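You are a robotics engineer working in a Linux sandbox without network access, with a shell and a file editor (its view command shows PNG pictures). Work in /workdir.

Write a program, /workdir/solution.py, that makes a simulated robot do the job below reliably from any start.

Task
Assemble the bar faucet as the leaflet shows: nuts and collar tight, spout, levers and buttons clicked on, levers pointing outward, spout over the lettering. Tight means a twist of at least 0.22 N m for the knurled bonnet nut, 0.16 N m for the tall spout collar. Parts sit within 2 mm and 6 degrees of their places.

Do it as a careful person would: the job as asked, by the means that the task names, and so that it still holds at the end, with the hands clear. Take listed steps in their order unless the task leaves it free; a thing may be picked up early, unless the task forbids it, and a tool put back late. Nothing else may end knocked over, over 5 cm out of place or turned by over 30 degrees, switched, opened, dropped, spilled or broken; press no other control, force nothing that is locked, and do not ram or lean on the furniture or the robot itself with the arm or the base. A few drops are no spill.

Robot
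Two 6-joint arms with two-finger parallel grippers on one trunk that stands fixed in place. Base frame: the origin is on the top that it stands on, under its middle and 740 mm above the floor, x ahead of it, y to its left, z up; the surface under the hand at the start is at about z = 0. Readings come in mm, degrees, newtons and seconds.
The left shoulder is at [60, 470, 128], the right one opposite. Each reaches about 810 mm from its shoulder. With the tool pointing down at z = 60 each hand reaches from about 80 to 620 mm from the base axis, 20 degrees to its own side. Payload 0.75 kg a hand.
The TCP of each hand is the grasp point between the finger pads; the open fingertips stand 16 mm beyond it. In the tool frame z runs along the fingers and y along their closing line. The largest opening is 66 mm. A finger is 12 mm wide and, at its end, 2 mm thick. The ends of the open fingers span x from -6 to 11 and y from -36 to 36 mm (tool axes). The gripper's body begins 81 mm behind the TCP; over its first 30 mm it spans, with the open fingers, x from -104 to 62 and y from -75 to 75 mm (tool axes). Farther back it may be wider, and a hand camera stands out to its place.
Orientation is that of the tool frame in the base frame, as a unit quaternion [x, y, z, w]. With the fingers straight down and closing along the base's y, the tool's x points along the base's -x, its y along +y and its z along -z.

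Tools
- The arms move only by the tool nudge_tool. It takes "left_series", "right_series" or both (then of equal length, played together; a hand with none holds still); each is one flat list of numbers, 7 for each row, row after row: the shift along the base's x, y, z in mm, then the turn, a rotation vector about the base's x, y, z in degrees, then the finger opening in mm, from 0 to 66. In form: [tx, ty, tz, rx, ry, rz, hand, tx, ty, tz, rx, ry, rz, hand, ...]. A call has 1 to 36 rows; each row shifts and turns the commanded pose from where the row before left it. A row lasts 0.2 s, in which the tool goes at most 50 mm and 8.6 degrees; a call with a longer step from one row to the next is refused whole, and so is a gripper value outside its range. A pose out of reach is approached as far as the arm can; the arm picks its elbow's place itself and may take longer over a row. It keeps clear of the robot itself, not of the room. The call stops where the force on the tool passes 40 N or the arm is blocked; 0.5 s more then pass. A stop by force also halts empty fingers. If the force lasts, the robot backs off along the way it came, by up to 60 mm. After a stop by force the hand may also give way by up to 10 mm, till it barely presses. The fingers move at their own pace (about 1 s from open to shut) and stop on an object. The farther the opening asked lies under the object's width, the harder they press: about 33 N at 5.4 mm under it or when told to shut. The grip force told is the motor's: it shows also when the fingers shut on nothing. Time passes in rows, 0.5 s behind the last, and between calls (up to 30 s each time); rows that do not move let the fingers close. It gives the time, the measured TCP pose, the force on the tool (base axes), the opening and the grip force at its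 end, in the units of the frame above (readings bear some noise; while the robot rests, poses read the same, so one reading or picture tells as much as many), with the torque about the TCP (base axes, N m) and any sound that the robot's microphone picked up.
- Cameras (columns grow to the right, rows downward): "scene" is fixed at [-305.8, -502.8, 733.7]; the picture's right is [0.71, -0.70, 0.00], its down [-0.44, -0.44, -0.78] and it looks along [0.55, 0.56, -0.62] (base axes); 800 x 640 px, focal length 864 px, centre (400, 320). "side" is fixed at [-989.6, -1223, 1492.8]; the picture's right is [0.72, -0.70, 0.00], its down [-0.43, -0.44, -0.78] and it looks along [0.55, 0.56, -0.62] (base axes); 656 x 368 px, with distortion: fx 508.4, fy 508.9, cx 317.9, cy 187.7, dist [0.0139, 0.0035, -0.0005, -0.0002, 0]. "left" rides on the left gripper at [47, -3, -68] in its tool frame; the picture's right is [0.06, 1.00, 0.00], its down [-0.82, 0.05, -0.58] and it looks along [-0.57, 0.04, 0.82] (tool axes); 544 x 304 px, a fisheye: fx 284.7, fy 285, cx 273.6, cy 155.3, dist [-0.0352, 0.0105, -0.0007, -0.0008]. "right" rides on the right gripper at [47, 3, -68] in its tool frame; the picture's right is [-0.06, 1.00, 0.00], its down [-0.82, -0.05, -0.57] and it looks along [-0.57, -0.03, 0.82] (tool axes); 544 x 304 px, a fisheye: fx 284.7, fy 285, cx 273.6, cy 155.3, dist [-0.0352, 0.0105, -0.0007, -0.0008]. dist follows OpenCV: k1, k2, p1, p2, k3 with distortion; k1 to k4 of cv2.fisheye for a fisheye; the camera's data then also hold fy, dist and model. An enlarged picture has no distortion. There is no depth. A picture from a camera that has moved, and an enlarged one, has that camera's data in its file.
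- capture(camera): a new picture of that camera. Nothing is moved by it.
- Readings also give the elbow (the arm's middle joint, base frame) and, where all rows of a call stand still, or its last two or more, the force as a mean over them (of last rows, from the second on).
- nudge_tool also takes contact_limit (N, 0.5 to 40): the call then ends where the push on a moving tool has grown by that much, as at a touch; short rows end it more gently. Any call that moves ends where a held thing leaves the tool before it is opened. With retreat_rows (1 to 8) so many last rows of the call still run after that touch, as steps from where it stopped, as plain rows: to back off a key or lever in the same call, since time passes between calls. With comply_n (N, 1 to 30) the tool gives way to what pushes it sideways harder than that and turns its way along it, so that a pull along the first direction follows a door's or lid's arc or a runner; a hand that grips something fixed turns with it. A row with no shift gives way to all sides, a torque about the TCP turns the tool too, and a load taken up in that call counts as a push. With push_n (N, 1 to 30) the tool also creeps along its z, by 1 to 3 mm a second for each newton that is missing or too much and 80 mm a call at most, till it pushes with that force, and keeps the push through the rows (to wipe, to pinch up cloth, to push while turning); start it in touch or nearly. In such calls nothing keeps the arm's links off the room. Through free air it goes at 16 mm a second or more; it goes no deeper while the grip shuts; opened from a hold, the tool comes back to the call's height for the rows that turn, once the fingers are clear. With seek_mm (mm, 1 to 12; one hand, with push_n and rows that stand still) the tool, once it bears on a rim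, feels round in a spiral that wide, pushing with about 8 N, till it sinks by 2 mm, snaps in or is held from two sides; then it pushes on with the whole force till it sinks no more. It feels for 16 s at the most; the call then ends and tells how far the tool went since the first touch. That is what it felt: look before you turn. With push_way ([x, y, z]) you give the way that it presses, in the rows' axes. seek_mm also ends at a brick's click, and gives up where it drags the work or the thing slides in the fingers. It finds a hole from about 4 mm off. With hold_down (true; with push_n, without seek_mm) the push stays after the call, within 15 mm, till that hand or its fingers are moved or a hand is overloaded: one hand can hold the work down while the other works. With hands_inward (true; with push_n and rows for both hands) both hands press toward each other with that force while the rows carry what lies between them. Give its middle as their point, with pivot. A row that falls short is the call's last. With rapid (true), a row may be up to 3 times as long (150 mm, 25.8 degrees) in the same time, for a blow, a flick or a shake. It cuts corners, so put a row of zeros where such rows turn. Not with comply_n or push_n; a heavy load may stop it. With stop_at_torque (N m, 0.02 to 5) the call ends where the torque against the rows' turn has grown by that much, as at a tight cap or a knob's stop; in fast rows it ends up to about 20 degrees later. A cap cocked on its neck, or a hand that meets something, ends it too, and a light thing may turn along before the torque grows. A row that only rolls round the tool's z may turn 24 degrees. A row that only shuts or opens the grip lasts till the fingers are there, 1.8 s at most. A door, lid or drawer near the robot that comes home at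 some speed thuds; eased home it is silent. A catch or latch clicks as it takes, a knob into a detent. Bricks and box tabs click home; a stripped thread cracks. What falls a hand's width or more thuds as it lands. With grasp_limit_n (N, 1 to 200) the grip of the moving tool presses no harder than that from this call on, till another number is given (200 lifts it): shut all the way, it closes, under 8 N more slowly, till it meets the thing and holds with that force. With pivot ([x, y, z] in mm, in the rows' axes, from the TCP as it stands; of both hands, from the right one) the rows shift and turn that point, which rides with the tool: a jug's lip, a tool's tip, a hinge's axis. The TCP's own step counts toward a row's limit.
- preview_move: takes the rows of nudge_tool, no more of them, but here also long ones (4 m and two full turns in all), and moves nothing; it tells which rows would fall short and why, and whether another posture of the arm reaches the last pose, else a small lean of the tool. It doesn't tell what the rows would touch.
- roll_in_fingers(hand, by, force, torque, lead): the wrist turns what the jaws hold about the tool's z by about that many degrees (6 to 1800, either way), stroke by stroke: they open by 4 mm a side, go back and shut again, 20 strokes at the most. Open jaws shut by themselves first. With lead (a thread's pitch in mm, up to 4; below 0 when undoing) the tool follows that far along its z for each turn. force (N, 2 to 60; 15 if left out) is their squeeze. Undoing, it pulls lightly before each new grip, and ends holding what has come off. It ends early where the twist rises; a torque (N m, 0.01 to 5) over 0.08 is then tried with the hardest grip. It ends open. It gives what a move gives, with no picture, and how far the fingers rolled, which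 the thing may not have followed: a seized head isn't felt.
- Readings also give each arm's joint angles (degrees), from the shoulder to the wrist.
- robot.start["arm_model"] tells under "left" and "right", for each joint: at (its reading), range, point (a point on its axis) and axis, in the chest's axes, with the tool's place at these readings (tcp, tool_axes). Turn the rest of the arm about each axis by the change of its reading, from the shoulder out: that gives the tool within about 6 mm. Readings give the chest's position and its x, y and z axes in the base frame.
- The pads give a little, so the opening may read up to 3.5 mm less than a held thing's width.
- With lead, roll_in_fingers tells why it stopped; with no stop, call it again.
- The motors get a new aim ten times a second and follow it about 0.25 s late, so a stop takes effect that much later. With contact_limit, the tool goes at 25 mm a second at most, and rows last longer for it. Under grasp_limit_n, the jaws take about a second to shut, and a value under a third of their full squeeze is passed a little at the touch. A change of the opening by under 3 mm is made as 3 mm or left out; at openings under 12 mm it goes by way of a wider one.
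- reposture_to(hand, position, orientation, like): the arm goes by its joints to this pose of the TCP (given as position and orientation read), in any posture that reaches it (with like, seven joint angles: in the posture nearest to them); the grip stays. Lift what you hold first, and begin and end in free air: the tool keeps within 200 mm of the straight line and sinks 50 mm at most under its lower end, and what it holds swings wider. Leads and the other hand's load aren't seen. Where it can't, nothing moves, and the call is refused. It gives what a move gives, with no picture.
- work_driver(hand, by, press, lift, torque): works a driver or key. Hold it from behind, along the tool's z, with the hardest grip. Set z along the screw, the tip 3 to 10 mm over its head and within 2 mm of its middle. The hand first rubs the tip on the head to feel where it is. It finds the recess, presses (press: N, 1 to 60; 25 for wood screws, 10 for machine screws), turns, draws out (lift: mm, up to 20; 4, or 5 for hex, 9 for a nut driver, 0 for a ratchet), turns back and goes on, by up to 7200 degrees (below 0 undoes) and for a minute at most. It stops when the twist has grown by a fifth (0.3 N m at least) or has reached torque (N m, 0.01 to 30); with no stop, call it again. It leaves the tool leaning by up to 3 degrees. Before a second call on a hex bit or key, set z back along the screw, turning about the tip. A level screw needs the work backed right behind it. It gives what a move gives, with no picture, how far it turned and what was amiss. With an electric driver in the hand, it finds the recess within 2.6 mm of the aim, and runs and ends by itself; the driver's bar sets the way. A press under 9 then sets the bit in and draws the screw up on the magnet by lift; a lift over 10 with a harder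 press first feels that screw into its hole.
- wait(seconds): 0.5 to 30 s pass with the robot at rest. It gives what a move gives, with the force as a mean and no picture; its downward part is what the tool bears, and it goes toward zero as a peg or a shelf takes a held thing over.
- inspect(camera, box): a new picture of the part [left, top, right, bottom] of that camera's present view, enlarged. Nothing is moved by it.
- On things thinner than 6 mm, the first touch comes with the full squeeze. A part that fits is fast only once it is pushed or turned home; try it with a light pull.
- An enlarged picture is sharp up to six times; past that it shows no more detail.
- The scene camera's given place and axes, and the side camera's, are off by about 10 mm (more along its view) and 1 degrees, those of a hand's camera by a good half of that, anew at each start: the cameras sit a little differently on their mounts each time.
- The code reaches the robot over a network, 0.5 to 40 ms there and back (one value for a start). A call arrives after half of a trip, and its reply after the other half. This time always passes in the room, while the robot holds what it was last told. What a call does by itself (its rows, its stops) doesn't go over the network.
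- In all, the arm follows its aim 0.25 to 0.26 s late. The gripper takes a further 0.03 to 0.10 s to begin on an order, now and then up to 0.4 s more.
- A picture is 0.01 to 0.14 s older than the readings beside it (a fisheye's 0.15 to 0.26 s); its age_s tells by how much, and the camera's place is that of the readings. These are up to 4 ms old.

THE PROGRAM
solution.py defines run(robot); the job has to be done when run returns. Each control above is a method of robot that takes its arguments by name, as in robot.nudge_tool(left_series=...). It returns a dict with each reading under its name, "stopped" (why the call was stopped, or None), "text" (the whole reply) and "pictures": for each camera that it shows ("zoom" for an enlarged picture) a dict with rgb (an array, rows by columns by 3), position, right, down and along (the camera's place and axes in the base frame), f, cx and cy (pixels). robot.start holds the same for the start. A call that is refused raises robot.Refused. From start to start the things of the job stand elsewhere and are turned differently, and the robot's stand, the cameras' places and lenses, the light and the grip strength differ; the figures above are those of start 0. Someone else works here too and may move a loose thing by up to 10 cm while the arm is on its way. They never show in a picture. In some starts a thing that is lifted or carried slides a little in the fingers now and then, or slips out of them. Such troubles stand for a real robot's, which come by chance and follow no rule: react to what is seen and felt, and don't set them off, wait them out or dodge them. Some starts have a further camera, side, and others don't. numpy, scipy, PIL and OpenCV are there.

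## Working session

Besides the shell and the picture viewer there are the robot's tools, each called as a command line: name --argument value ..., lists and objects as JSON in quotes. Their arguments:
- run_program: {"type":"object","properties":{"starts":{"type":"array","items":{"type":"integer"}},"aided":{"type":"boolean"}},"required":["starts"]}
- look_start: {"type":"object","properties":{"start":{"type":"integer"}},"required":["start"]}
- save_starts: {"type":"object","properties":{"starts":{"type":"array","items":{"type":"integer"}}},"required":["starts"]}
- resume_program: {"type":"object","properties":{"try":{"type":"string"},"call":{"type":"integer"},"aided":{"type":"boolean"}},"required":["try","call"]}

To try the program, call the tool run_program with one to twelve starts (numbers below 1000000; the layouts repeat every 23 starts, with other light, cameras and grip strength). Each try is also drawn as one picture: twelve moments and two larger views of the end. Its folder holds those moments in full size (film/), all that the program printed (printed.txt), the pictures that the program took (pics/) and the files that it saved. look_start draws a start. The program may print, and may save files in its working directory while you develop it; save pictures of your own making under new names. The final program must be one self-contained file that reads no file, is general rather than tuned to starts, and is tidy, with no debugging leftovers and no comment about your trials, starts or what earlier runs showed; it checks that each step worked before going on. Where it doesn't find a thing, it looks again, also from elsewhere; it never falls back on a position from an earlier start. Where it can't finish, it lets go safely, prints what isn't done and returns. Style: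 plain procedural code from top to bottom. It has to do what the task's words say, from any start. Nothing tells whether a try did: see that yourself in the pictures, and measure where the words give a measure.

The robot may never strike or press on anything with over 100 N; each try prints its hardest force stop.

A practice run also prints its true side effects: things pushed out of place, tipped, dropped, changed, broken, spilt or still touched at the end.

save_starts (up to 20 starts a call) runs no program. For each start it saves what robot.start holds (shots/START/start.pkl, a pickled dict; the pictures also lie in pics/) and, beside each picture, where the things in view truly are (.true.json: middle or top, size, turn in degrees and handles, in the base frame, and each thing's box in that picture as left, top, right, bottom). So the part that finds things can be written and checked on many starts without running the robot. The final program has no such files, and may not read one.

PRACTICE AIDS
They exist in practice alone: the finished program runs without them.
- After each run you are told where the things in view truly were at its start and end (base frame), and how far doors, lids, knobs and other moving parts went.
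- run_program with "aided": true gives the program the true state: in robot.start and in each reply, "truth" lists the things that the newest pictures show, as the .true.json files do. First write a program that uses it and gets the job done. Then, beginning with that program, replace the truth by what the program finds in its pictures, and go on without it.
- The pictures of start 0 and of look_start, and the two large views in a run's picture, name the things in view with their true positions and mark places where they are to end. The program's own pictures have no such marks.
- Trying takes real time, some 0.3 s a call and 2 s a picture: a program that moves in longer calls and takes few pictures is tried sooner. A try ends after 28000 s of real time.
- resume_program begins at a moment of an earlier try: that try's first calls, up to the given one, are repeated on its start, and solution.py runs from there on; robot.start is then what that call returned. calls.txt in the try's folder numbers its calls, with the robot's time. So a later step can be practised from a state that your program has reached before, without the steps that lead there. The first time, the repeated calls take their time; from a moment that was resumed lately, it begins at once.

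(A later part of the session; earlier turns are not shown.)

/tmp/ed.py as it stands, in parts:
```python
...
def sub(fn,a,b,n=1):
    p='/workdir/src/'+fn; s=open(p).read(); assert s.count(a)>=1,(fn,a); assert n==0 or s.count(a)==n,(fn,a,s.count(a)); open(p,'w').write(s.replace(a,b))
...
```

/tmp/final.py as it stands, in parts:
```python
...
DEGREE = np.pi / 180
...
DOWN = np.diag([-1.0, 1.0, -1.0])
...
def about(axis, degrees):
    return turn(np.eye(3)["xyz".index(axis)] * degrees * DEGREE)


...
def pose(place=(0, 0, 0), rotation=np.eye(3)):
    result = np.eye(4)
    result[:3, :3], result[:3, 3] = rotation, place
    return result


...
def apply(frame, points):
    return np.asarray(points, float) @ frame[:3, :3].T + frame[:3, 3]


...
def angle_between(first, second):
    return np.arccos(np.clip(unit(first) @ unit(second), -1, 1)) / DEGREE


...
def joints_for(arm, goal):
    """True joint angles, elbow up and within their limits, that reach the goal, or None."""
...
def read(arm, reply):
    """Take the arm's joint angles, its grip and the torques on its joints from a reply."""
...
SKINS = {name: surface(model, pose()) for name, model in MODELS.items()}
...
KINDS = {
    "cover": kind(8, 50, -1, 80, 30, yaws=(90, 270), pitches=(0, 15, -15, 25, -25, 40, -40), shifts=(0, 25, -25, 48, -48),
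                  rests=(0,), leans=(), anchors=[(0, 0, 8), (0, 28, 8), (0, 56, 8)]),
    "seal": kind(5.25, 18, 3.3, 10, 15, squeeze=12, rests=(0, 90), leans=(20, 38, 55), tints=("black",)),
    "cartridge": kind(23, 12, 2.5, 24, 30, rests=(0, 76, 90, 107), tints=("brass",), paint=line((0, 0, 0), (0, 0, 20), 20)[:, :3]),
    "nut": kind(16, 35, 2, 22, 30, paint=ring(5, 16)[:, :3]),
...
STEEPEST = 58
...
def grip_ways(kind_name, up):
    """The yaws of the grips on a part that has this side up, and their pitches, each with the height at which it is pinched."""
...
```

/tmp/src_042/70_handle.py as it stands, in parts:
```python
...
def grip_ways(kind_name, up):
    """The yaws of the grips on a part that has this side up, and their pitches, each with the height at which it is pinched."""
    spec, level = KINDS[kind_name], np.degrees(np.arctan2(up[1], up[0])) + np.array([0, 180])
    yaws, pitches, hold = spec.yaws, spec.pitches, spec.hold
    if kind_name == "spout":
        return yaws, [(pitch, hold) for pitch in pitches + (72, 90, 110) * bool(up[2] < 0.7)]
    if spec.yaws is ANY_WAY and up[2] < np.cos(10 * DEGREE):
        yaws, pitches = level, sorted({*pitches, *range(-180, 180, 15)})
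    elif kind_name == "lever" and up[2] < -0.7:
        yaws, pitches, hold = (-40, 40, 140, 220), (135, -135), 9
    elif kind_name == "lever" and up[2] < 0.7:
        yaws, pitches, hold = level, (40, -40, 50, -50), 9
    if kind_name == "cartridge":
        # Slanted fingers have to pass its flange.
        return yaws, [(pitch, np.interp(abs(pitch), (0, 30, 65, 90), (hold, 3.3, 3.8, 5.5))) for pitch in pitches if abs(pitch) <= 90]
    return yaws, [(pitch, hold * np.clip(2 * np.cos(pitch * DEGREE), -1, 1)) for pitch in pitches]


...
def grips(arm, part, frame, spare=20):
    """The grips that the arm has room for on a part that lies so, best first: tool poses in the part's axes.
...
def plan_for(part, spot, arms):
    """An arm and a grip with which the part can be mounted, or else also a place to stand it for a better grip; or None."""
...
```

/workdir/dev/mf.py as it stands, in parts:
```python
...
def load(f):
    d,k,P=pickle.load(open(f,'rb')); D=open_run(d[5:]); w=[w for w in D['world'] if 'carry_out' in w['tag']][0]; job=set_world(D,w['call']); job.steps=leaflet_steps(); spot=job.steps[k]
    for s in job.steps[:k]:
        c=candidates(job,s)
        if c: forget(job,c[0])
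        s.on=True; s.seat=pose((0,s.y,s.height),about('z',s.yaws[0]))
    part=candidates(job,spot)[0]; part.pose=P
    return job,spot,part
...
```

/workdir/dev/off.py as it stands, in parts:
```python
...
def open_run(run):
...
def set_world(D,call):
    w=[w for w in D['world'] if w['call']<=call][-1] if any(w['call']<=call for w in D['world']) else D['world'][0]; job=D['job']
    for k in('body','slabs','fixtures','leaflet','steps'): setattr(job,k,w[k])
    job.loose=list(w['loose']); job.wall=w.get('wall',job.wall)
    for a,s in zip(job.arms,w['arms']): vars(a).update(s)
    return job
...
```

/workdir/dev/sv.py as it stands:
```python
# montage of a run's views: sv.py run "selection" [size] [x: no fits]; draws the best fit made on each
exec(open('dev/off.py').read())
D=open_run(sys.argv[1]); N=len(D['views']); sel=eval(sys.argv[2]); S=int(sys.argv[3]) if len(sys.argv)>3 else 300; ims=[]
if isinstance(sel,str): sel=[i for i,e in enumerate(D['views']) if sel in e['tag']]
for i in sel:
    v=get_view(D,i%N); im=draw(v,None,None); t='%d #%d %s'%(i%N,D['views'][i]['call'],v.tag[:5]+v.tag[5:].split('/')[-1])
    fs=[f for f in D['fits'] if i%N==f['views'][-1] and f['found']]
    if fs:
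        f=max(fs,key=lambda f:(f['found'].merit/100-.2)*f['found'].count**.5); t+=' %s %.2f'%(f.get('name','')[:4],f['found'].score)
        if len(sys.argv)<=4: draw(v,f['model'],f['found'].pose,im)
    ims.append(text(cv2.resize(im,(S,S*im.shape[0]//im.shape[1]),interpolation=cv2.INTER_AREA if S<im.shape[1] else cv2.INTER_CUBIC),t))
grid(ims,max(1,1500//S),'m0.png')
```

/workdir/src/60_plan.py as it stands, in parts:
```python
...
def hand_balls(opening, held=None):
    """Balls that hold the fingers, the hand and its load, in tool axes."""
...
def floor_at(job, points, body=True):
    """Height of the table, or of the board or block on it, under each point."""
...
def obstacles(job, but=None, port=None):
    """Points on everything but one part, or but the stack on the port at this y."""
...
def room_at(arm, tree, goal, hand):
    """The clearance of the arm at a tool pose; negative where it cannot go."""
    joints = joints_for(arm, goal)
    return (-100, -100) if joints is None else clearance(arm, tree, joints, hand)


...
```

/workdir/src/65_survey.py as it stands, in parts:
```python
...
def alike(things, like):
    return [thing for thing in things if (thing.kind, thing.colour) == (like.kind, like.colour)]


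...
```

View /workdir/m0.png

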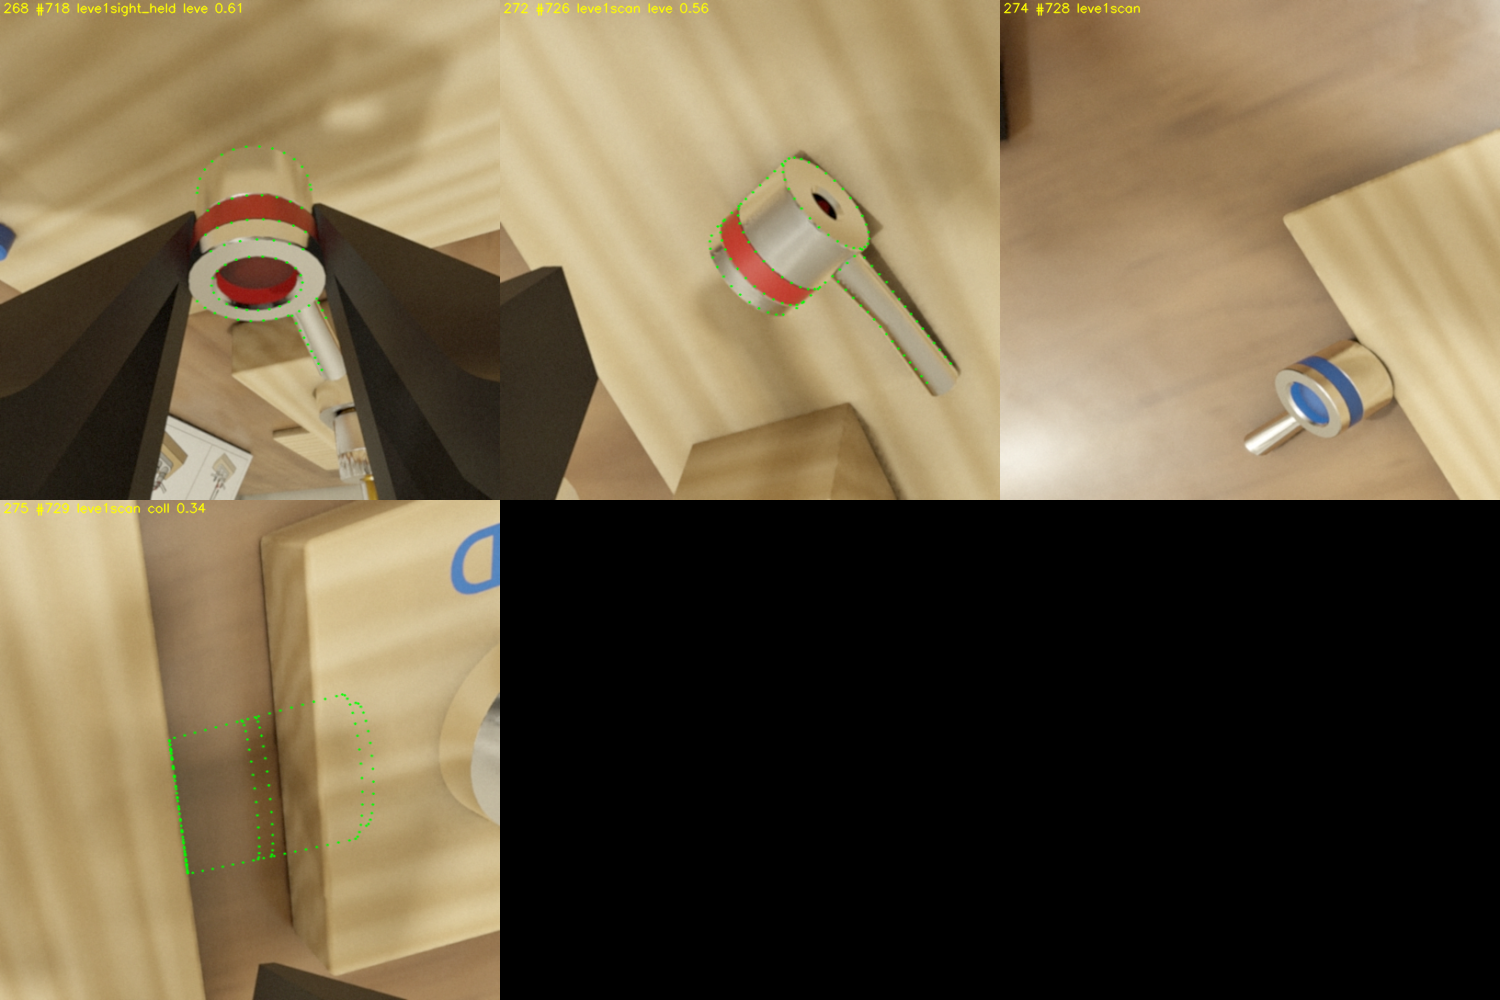

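```bash
cd /workdir && cat src/65_survey.py
```

```text
# ---------------------------------------------------------------- surveying the table

BOARD_TOP = 10.0
BOARD_HALF = np.array([125.0, 110.0])
LEAFLET_HALF = np.array([20.0, 210.0])
LEAFLET_LEAN = 0.47
# The block that holds the spout: its place on the board, its half width and its top.
HOLDER = np.array([85.0, 70.0])
HOLDER_HALF = np.array([22.0, 22.0])
HOLDER_TOP = 54.0
HOLDER_TO_WALL = 942.0
BASE_PLATE_HALF = np.array([98.0, 41.0])
# Radius, first and last bearing of a sweep, and the hand's yaw against the bearing.
SWEEPS = [(360, 10, -80, -90), (400, -2, -90, 90), (320, 4, -86, -60)]
# The merit above which a reading of a part is not doubted.
SURE = 2.2
POST = make_model([ring(55, 60)], [post(55, 0, 120)])
ARM_BASE = make_model([ring(75, 90), ring(96, 12, count=100)], [post(75, 20, 90)])


def sweep_poses(arm, variant):
    """Tool poses along an arc around the arm's base from which its camera sees all that the arm can reach."""
    radius, first, last, yaw = SWEEPS[variant % len(SWEEPS)]
    return [pose((*(arm.pivots[0] + radius * about("z", bearing)[:, 0])[:2], 255), about("z", bearing + yaw * arm.outward) @ DOWN)
            for bearing in np.linspace(first, last, 8) * arm.outward]


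def mosaic(views, height):
    """The pictures laid out on one level plane, as colours relative to the table's."""
    total, weights = 0, 1e-3
    for view in views:
        image, seen = top_view(view, height)
        weight = (seen * np.exp(-((CELLS - view.pose[:2, 3]) ** 2).sum(2) / 170 ** 2))[..., None]
        total, weights = total + weight * (image - view.arm.table), weights + weight
    return total / weights


def rectangle(half, step=6.0):
    corners = np.c_[half * [[1, 1], [-1, 1], [-1, -1], [1, -1], [1, 1]], np.zeros(5)]
    return np.vstack([line(first, second, int(np.linalg.norm(second - first) / step)) for first, second in zip(corners, corners[1:])])


def table_colour(views):
    colours = []
    for view in views:
        image, seen = top_view(view, 0)
        colours.append(image[seen & (np.linalg.norm(CELLS - view.pose[:2, 3], axis=2) < 220)])
    colours = np.vstack(colours)
    return np.median(colours[colours[:, 1] < np.percentile(colours[:, 1], 60)], 0)


def map_furnishings(job, views):
    """Find the leaflet and the two boards; gives the boards."""
    image = mosaic(views, 0)
    stand = best_rectangle(np.clip(image[..., 2] - image[..., 0], 0, 0.3) * (image[..., 2] > 0.2), LEAFLET_HALF, 14, range(-30, 31))
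    job.leaflet = stand @ pose((-LEAFLET_HALF[0], 0, 0))
    lightness = np.clip(mosaic(views, BOARD_TOP)[..., 1], 0, 0.35) * on_open_table(job, np.insert(CELLS, 2, 0, 2))
    boards = []
    for side in (1, -1):
        guess = best_rectangle(lightness * (side * (CELLS[..., 1] - job.body[1, 3]) > 100), BOARD_HALF, 12, range(-90, 90, 2))
        guess = raised(guess, BOARD_TOP)
        found = refine(views, make_model([rectangle(BOARD_HALF)]), guess, guess, spread(2, 0.01, 0.01, 1))
        if found and found.score > 0.25:
            boards.append(Record(pose=found.pose, half=BOARD_HALF))
    sheet = [(LEAFLET_LEAN * z, y, z) for y in range(-214, 215, 8) for z in range(0, 275, 8)]
    feet = [pose(arm.pivots[0] * [1, 1, 0]) for arm in job.arms]
    job.fixtures = [apply(job.leaflet, sheet), surface(POST, pose())] + [surface(ARM_BASE, frame) for frame in feet]
    job.slabs = boards + [Record(pose=raised(frame, BOARD_TOP) @ pose(rotation=about("z", yaw)), half=BASE_PLATE_HALF)
                          for frame in feet for yaw in range(0, 180, 45)]
    return boards


def on_open_table(job, places):
    """Which places are clear of the leaflet, the post, the arms' bases and the table's ends."""
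    depth, side = np.moveaxis(apply(inverse(job.leaflet), places)[..., :2], -1, 0)
    result = ((depth < -3) | (abs(side) > 215)) & (np.hypot(places[..., 0], places[..., 1]) > 65)
    result &= abs(places[..., 1]) < 550
    for arm in job.arms:
        result &= np.linalg.norm(places[..., :2] - arm.pivots[0][:2], axis=-1) > 100
    return result


def find_spout(job, views, boards):
    """Look for the spout in its holder, which stands near a corner of one of the boards."""
    for yaw in (0, 40, -40, 80, -80, 120, -120, 180):
        fits = []
        for board, corner in product(boards, product((1, -1), repeat=2)):
            holder = board.pose @ pose((*HOLDER * corner, HOLDER_TOP - BOARD_TOP))
            guess = pose(holder[:3, 3], about("z", yaw))
            near = sorted(views, key=lambda view: len(edges_in_picture(view, MODELS["spout"], guess)[0]))[-3:]
            found = fit(near, MODELS["spout"], guess, spread(2.5, 1, 3, 12))
            if found and found.count > 100:
                fits.append((found.score, found.pose, holder))
        score, frame, holder = max(fits, key=lambda found: found[0], default=(0, None, None))
        if score > 0.25:
            job.slabs.append(Record(pose=holder, half=HOLDER_HALF))
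            job.loose.append(make_part("spout", frame, merit=np.inf))
            job.wall = np.clip(holder[1, 3] + HOLDER_TO_WALL, NEAREST_WALL, SIDE_LIMIT)
            return


def busy_places(job, view):
    """Places where a picture shows edges in all directions that nothing known accounts for, busiest first."""
    known = apply(inverse(view.pose), obstacles(job).data)
    known = known[known[:, 2] > 30]
    mask = cv2.dilate(view.mask, np.ones((5, 5)))
    for pixel, distance in zip(to_pixels(view, known), np.linalg.norm(known, axis=1)):
        cv2.circle(mask, (int(pixel[0]), int(pixel[1])), int(5 * view.focal[0] / distance), 255, -1)
    image, seen = top_view(Record(**{**vars(view), "mask": mask}), 18)
    seen = cv2.erode(np.uint8(seen & (np.linalg.norm(CELLS - view.pose[:2, 3], axis=2) < 0.8 * view.pose[2, 3])), np.ones((3, 3)))
    across, down = (cv2.Sobel(image, -1, order, 1 - order) * seen[..., None] for order in (1, 0))
    strength = np.sqrt((across ** 2 + down ** 2).sum(2))
    weight = np.clip(strength - 0.35, 0, 0.8) / (strength ** 2 + 1e-6)
    first, second, mixed = (cv2.GaussianBlur((one * other).sum(2) * weight, (0, 0), 4)
                            for one, other in ((across, across), (down, down), (across, down)))
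    busy = (first + second) / 2 - np.hypot((first - second) / 2, mixed)
    peaks = (busy == cv2.dilate(busy, np.ones((15, 15)))) & (busy > 0.1)
    places = np.insert(CELLS[peaks][np.argsort(-busy[peaks])], 2, 18, 1)
    return places[on_open_table(job, places)]


def tint_shares(view, points):
    """The shares of some points that a picture shows as black, brass, red and blue."""
    red, green, blue = (sample(view.image, project(view, points)) - view.arm.table).T
    redder, bluer = red - green, blue - green
    return {"black": np.mean((green < -0.3) & (bluer - redder > 0.2)), "brass": np.mean((bluer < -0.18) & (redder - bluer > 0.36)),
            "red": np.mean((redder > 0) & (redder + bluer > 0.2)), "blue": np.mean(bluer - redder > 0.85)}


def downhill(job, place, reach):
    """The way in which the floor steps down around a place; zero where it is level."""
    ways = ring(1, 0, count=24)[:, :3]
    heights = floor_at(job, place + ways * reach)
    return unit((heights.mean() - heights) @ ways)


def settled(job, kind_name, frame, eye):
    """The pose, moved along the line of sight until the part rests on the floor."""
    for _ in range(2):
        points = apply(frame, SKINS[kind_name])
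        sight = frame[:3, 3] - eye
        frame = pose(sight / sight[2] * (floor_at(job, points) - points[:, 2]).max()) @ frame
    return frame


def resting_ways(job, kind_name, place):
    """The rotations in which a part may have come to rest: on one of its faces, or leaning on a step."""
    spec = KINDS[kind_name]
    slope = np.cross(UP, downhill(job, place, spec.reach + 6))
    leans = [(0, rest) for rest in spec.rests] + [(lean, spec.rests[0]) for lean in spec.leans if slope.any()]
    return [turn(slope * lean * DEGREE) @ about("z", yaw) @ about("y", spec.droop * bool(rest % 180)) @ about("x", rest)
            for lean, rest in leans for yaw in (range(0, 360, spec.fineness) if rest % 180 or spec.yaws is not ANY_WAY else [0])]


def slide_into_place(view, kind_name, frame, reach):
    """Slide a part's outline over the picture; gives how well it matches at best, and the pose for that."""
    points, pixels, normals, _ = edges_in_picture(view, MODELS[kind_name], frame)
    if len(points) < 25:
        return -np.inf, frame
    some = np.linspace(0, len(points) - 1, 50).astype(int)
    scale = project(view, frame[:3, 3] + np.eye(3)[:2]) - project(view, frame[:3, 3])
    shifts = np.mgrid[-reach:reach:1.3, -reach:reach:1.3].reshape(2, -1).T
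    nearness = closeness(view, np.float32(pixels[some]) + np.float32(shifts @ scale)[:, None], normals[some], abs(scale).max())
    return (nearness.max() - 0.3) * len(points) ** 0.5, pose((*shifts[nearness.argmax()], 0)) @ frame


def on_level_ground(job, part):
    return not downhill(job, middle_of(part), KINDS[part.kind].reach + 4).any()


def toppled(kind_name, frame):
    return abs(angle_between(frame[:3, 2], UP) - KINDS[kind_name].rests[0]) > 60


def reading(view, kind_name, guess, covariance):
    """The part of this kind that a picture shows near a guess, if its edges and its colour bear that out."""
    spec, found = KINDS[kind_name], fit([view], MODELS[kind_name], guess, covariance)
    if found is None:
        return None
    shares = tint_shares(view, apply(found.pose, spec.paint))
    tint = max(spec.tints or ("brass", "red", "blue"), key=shares.get)
    if (shares[tint] > spec.painted) != bool(spec.tints):
        return None
    merit = evidence(view, MODELS[kind_name], found.pose) - 0.5 * (180 in spec.rests and toppled(kind_name, found.pose))
    return make_part(kind_name, found.pose, tint if len(spec.tints) > 1 else None, merit)


def readings_as(job, view, place, kind_name):
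    """The likeliest ways in which a picture shows a part of one kind at a place."""
    spec, eye = KINDS[kind_name], view.pose[:3, 3]
    around = tint_shares(view, place + np.insert(np.mgrid[-24:25:2, -24:25:2].reshape(2, -1).T, 2, 0, 1))
    if spec.tints and max(around[tint] for tint in spec.tints) < 0.012:
        return []
    guesses = [slide_into_place(view, kind_name, settled(job, kind_name, pose(place, rotation) @ pose(-np.array(anchor)), eye), 17)
               for rotation in resting_ways(job, kind_name, place) for anchor in spec.anchors]
    guesses.sort(key=lambda guess: -guess[0])
    readings = []
    for merit, guess in guesses[:3] + [guess for guess in guesses[3:] if not toppled(kind_name, guess[1])][:1]:
        part = make_part(kind_name, settled(job, kind_name, guess, eye))
        if merit > 0.5:
            doubt = spread(1.5, 1, 1 if abs(guess[2, 2]) > 0.99 else 3, 5) if on_level_ground(job, part) else spread(2, 4, 7, 5)
            readings.append(reading(view, kind_name, part.pose, doubt))
    return readings


def identify(job, view, place, expected=None):
    """The part that a picture shows at a place, or None. The spout is looked for only when it is missing."""
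    names = [name for name in KINDS if name != "spout" or not any(part.kind == name for part in job.loose)]
    readings = [found for name in names for found in readings_as(job, view, place, name)]
    again = expected and reading(view, expected.kind, expected.pose, spread(3, 1.5, 2, 4))
    best = max(filter(None, [again, *readings]), key=lambda found: found.merit, default=None)
    return best if best and best.merit > (1.4 if again and best.kind == again.kind else 1.7) else None


def forget(job, part):
    job.loose = [other for other in job.loose if other is not part]


def lose(job, part, complaint):
    """Strike off a part that is not where it was thought to be, so that it is looked for around there."""
    forget(job, part)
    job.lost_at = middle_of(part)
    need(False, complaint)


def note(job, part):
    """Add a part to the loose ones, unless a surer reading already fills its place."""
    skin = cKDTree(apply(part.pose, SKINS[part.kind]))
    rivals = [other for other in job.loose if np.percentile(skin.query(apply(other.pose, SKINS[other.kind]))[0], 25) < 4]
    if all(other.merit < part.merit for other in rivals):
        for other in rivals:
            forget(job, other)
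        job.loose.append(part)


def scan(arm):
    """Look more closely at whatever in the camera's view is not yet known, and note the parts among it."""
    job, view, tried = arm.job, look(arm), []
    for _ in range(12):
        places = [place for place in busy_places(job, view) if all(np.linalg.norm(place - other) > 16 for other in tried)]
        if not places:
            break
        tried.append(places[0])
        part = identify(job, look(arm, places[0], 60), places[0])
        if part:
            note(job, part)


def survey(job):
    """Go over the whole table twice: for the boards, the leaflet and the spout, and then for the other parts."""
    views = []
    for arm in job.arms:
        make_way_for(arm)
        arm.opening = WIDE_OPEN
        for goal in sweep_poses(arm, job.surveys):
            travel(arm, goal)
            views.append(look(arm))
        arm.table = table_colour([view for view in views if view.arm is arm])
    job.loose = []
    find_spout(job, views, map_furnishings(job, views))
    for arm in job.arms[::-1]:
        make_way_for(arm)
        for goal in sweep_poses(arm, job.surveys)[::-1]:
            travel(arm, goal)
            scan(arm)
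    job.surveys += 1


def alike(things, like):
    return [thing for thing in things if (thing.kind, thing.colour) == (like.kind, like.colour)]


def candidates(job, spot):
    """The loose parts that would do for a spot, the surest and nearest first."""
    side = apply(job.body, (0, 4 * spot.y, 0))
    return sorted(alike(job.loose, spot), key=lambda part: (part.merit < SURE, np.linalg.norm(middle_of(part) - side)))


def wanted(job, like):
    """How many parts of this kind and colour are still to be mounted."""
    return sum(not spot.on for spot in alike(job.steps, like))


def weed(job):
    """Drop the doubtful readings of parts that the kit does not hold that many of."""
    for part in sorted(job.loose, key=lambda part: part.merit):
        if part.merit < SURE + 0.3 and len(alike(job.loose, part)) > wanted(job, part):
            forget(job, part)


def look_around(job, place, yaw):
    arm = nearest_arm(job, place)
    make_way_for(arm)
    arm.opening = WIDE_OPEN
    travel(arm, viewpoint(arm, place * [1, 1, 0] + 36 * UP, 255, yaw))
    scan(arm)


def find(job, spot):
    """The parts for a spot; a missing one is looked for around where it was lost, then all over the table."""
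    lost_at, job.lost_at = job.lost_at, None
    for yaw in RANDOM.uniform(-45, 45) + np.array([0, 120, -120, 60, -60]):
        if lost_at is not None and sum(part.merit > SURE for part in candidates(job, spot)) < wanted(job, spot):
            look_around(job, lost_at, yaw)
    if not candidates(job, spot):
        survey(job)
    weed(job)
    # A part that was brought to its spot and is nowhere else may be there after all.
    spot.on = spot.seat is not None and not candidates(job, spot)
    need(candidates(job, spot), f"no {spot.kind} is to be seen")
    return candidates(job, spot)
```

```bash
cd /workdir && cat > dev/z6.py <<'E'
import pickle,numpy as np
rows=pickle.load(open('/tmp/z4.pkl','rb'))
k=lambda r:(np.exp(r[4][2])-30)/(np.exp(r[5][0])-30)
for r in sorted(rows,key=lambda r:-k(r))[:22]: print(int(r[0]),r[1],r[2],'y%d'%r[3],'%.3f'%k(r),'low %.0f ev %.1f'%(r[9],r[10]))
E
python dev/z6.py; python - <<'E'
import sys; sys.path.insert(0,'/workdir/dev')
from ed import *
sub('70_handle.py','''        yaws, pitches, hold = level, (40, -40, 50, -50), 9
''','''        return level, [(side * pitch, hold) for pitch, hold in ((40, 9), (50, 9), (70, 11), (90, 11.5)) for side in (1, -1)]
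''')
E
cat > dev/z1.py <<'E'
exec(open('dev/off.py').read())
D=open_run('045_start310'); job=set_world(D,734); spot=[s for s in job.steps if s.kind=='lever'][0]
part=alike(job.loose,spot)[0]
for a in job.arms: print(a.side,[(round(g.cost),g.slant,g.opening) for g in grips(a,part,part.pose)])
p=plan_for(part,spot,job.arms); print(p and (p.arm.side,p.grip.slant,p.place))
E
cd /workdir; python dev/z1.py
```

```text
1 045_start309 159 y-50 0.201 low 7 ev 2.5
1 040_start42 159 y-50 0.156 low 10 ev 2.6
1 045_start300 130 y0 0.137 low 4 ev 1.5
1 044_start234 163 y-50 0.132 low 13 ev 1.1
1 045_start301 163 y-50 0.130 low 13 ev 0.4
1 040_start34 162 y-50 0.127 low 13 ev 2.6
1 045_start310 132 y50 0.119 low 8 ev 1.5
1 045_start309 136 y0 0.090 low 2 ev 1.4
0 045_start303 156 y0 0.088 low 44 ev 0.8
0 039_start18 143 y0 0.085 low 67 ev 0.6
1 045_start306 152 y0 0.083 low 11 ev 1.8
1 045_start307 156 y-50 0.082 low 14 ev 1.9
0 038_start50 150 y0 0.064 low 59 ev 1.0
0 041_start110 167 y0 0.050 low 78 ev 0.4
0 044_start248 145 y0 0.040 low 71 ev 0.3
0 037_start28 164 y0 0.034 low 71 ev 1.2
0 041_start100 157 y-50 0.029 low 83 ev 0.6
0 045_start304 180 y-50 0.024 low 60 ev 0.7
0 039_start12 162 y-50 0.024 low 72 ev 0.6
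0 039_start22 163 y-50 0.021 low 41 ev 0.4
0 045_start300 142 y-50 0.020 low 72 ev 1.0
0 037_start9 174 y-50 0.020 low 78 ev 1.2Traceback (most recent call last):
  File "/workdir/dev/z1.py", line 3, in <module>
    part=alike(job.loose,spot)[0]
         ~~~~~~~~~~~~~~~~~~~~~^^^
IndexError: list index out of range
```

```bash
cd /workdir && sed -i 's/job=set_world(D,734)/job=set_world(D,733)/' dev/z1.py && cat > dev/z1.py <<'E'
exec(open('dev/off.py').read())
D=open_run('045_start310'); w=[w for w in D['world'] if w['call']==734 and 'plan_for' in w['tag']][0]; D['world']=[w]; job=set_world(D,734); spot=[s for s in job.steps if s.kind=='lever'][0]
part=alike(job.loose,spot)[0]
for a in job.arms: print(a.side,[(round(g.cost),g.slant,g.opening) for g in grips(a,part,part.pose)])
p=plan_for(part,spot,job.arms); print(p and (p.arm.side,p.grip.slant,p.place))
E
python dev/z1.py
```

```text
left []
right []
None
```

```bash
cd /workdir && cat >> dev/z1.py <<'E'
print(part.pose, [(p.kind,p.pose[:3,3]) for p in job.loose]); print([s.pose[:3,3] for s in job.slabs[-1:]])
arm=job.arms[1]; spec=KINDS['lever']; frame=part.pose; up=frame[2,:3]; tree=obstacles(job,but=part); hand=hand_balls(37); own=cKDTree(SKINS['lever'])
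for yaw,(pitch,hold) in product(*grip_ways('lever',up)):
    grip=pose((0,0,hold),about('z',yaw)@about('y',pitch)@DOWN)@pose(-spec.pinch)
    st=angle_between(-grip[:3,2],up)
    if st<STEEPEST:
        j=joints_for(arm,frame@grip); 
        b=apply(frame@grip,hand[:,:3]); d=tree.query(b)[0]-hand[:,3]; h=b[:,2]-hand[:,3]-floor_at(job,b)
        print(round(yaw),pitch,'steep %.0f'%st,room_at(arm,tree,frame@grip,hand),j is not None and j/DEGREE, 'near',hand[d.argmin()],'%.0f'%d.min(),'low',hand[h.argmin()],'%.0f'%h.min())
E
python dev/z1.py; python dev/sv.py 045_start310 "[271,277]" 750 x
```

```text
left []
right []
None
[[   0.89    0.17    0.42  341.39]
 [   0.41    0.07   -0.91 -271.16]
 [  -0.18    0.98   -0.01   23.66]
 [   0.      0.      0.      1.  ]] [('spout', array([ 426.45, -301.96,   53.64])), ('button', array([ 436.57, -160.43,   14.64])), ('lever', array([ 273.59, -359.02,   22.69])), ('button', array([ 436.97, -219.6 ,   14.37])), ('cartridge', array([420.26, 127.57,  21.99])), ('lever', array([ 341.39, -271.16,   23.66]))]
[array([ 426.6 , -304.92,   54.  ])]
101 40 steep 50 (np.float64(-23.329722637294115), np.float64(-10.878854189736664)) [   7.35   20.47  118.66   51.06   70.56 -138.6 ] near [-100.    0. -116.   28.] -23 low [ 25.   -39.5  -44.67   0.  ] -11
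101 50 steep 40 (np.float64(-26.689168954068126), np.float64(5.412749931723084)) [  11.47   15.81  119.49   44.38   64.03 -130.47] near [ -78.    0. -112.   28.] -27 low [ 25.   -39.5  -53.33   0.  ] 5
101 70 steep 20 (np.float64(-24.885987908708564), np.float64(8.949801088816095)) [  21.66    9.71  119.68   25.13   54.49 -108.61] near [-10.    18.67 -92.    26.  ] -25 low [  8.6 -18.4  15.    0. ] 9
101 90 steep 0 (np.float64(-24.188562611860423), np.float64(10.572078911605388)) [ 33.71   8.83 118.06   0.31  53.08 -81.31] near [   0.    0. -130.   40.] -24 low [  8.6 -18.4  15.    0. ] 11
281 -40 steep 50 (np.float64(-1.4936056107726188), np.float64(-15.956395128556117)) [  6.7   21.42 118.44  50.93  70.5   40.5 ] near [ 51.   0. -76.  18.] -1 low [-25.    39.5  -44.67   0.  ] -16
281 -50 steep 40 (np.float64(-9.386316426863168), np.float64(-5.46592816543108)) [ 10.66  16.6  119.36  44.3   64.02  48.54] near [ 51.   0. -76.  18.] -9 low [-25.    39.5  -44.67   0.  ] -5
281 -70 steep 20 (np.float64(-24.560670271858676), np.float64(9.088539103312677)) [ 20.61  10.08 119.72  25.21  54.5   70.22] near [-10.  56. -92.  26.] -25 low [ -1.6 -18.4  15.    0. ] 9
281 -90 steep 0 (np.float64(-29.984196553962903), np.float64(10.574134711498946)) [ 32.6    8.69 118.26   0.43  53.    97.51] near [   0.    0. -130.   40.] -30 low [ -1.6 -18.4  15.    0. ] 11
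```

View /workdir/m0.png

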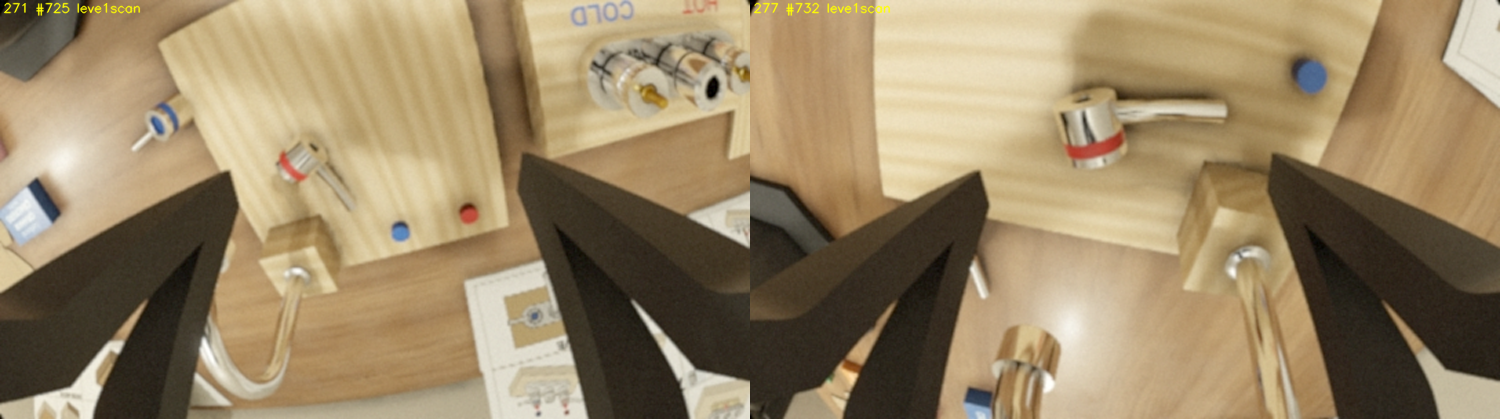

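```bash
cd /workdir && python - <<'E'
import sys; sys.path.insert(0,'/workdir/dev')
from ed import *
sub('70_handle.py','((40, 9), (50, 9), (70, 11), (90, 11.5))','((40, 9), (50, 9), (70, 11), (90, 12), (110, 12), (125, 13))')
E
python dev/z1.py | grep -v "^ \[\|^\[" | cut -c1-220
```

```text
left []
right [(158, 125, 48)]
('right', 125, array([[ -0.85,  -0.16,   0.5 , 188.73],
       [  0.49,   0.09,   0.87,   4.19],
       [ -0.18,   0.98,   0.  ,  19.49],
       [  0.  ,   0.  ,   0.  ,   1.  ]]))
101 40 steep 50 (np.float64(-23.329722637294115), np.float64(-10.878854189736664)) [   7.35   20.47  118.66   51.06   70.56 -138.6 ] near [-100.    0. -116.   28.] -23 low [ 25.   -39.5  -44.67   0.  ] -11
101 50 steep 40 (np.float64(-26.689168954068126), np.float64(5.412749931723084)) [  11.47   15.81  119.49   44.38   64.03 -130.47] near [ -78.    0. -112.   28.] -27 low [ 25.   -39.5  -53.33   0.  ] 5
101 70 steep 20 (np.float64(-24.885987908708564), np.float64(8.949801088816095)) [  21.66    9.71  119.68   25.13   54.49 -108.61] near [-10.    18.67 -92.    26.  ] -25 low [  8.6 -18.4  15.    0. ] 9
101 90 steep 0 (np.float64(-24.635841983810057), np.float64(10.569509241123349)) [ 33.62   8.81 118.07   0.31  53.07 -81.4 ] near [   0.    0. -130.   40.] -25 low [  8.6 -18.4  15.    0. ] 11
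101 110 steep 20 (np.float64(-9.664255285005135), np.float64(9.12018204280502)) [ 44.97  13.22 114.78 -21.3   60.82 -57.95] near [ 51.   0. -76.  18.] -10 low [ -1.6 -18.4  15.    0. ] 9
101 125 steep 35 (np.float64(3.349400003091546), np.float64(8.335507944062925)) [ 51.71  19.22 111.57 -32.73  70.04 -45.95] near [ 51.   0. -76.  18.] 3 low [ -1.6 -18.4  15.    0. ] 8
281 -40 steep 50 (np.float64(-1.4936056107726188), np.float64(-15.956395128556117)) [  6.7   21.42 118.44  50.93  70.5   40.5 ] near [ 51.   0. -76.  18.] -1 low [-25.    39.5  -44.67   0.  ] -16
281 -50 steep 40 (np.float64(-9.386316426863168), np.float64(-5.46592816543108)) [ 10.66  16.6  119.36  44.3   64.02  48.54] near [ 51.   0. -76.  18.] -9 low [-25.    39.5  -44.67   0.  ] -5
281 -70 steep 20 (np.float64(-24.560670271858676), np.float64(9.088539103312677)) [ 20.61  10.08 119.72  25.21  54.5   70.22] near [-10.  56. -92.  26.] -25 low [ -1.6 -18.4  15.    0. ] 9
281 -90 steep 0 (np.float64(-30.436765370530825), np.float64(10.571565040941678)) [ 32.52   8.68 118.28   0.43  53.    97.43] near [   0.    0. -130.   40.] -30 low [ -1.6 -18.4  15.    0. ] 11
281 -110 steep 20 (np.float64(-19.848946638184444), np.float64(8.985307659389793)) [ 44.03  12.64 115.12 -21.35  60.73 121.12] near [ -78.    0. -112.   28.] -20 low [  8.6 -18.4  15.    0. ] 9
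281 -125 steep 35 (np.float64(-18.70084071849147), np.float64(8.10769887313911)) [ 50.97  18.4  111.99 -32.89  70.01 133.28] near [-100.    0. -116.   28.] -19 low [  8.6 -18.4  15.    0. ] 8
```

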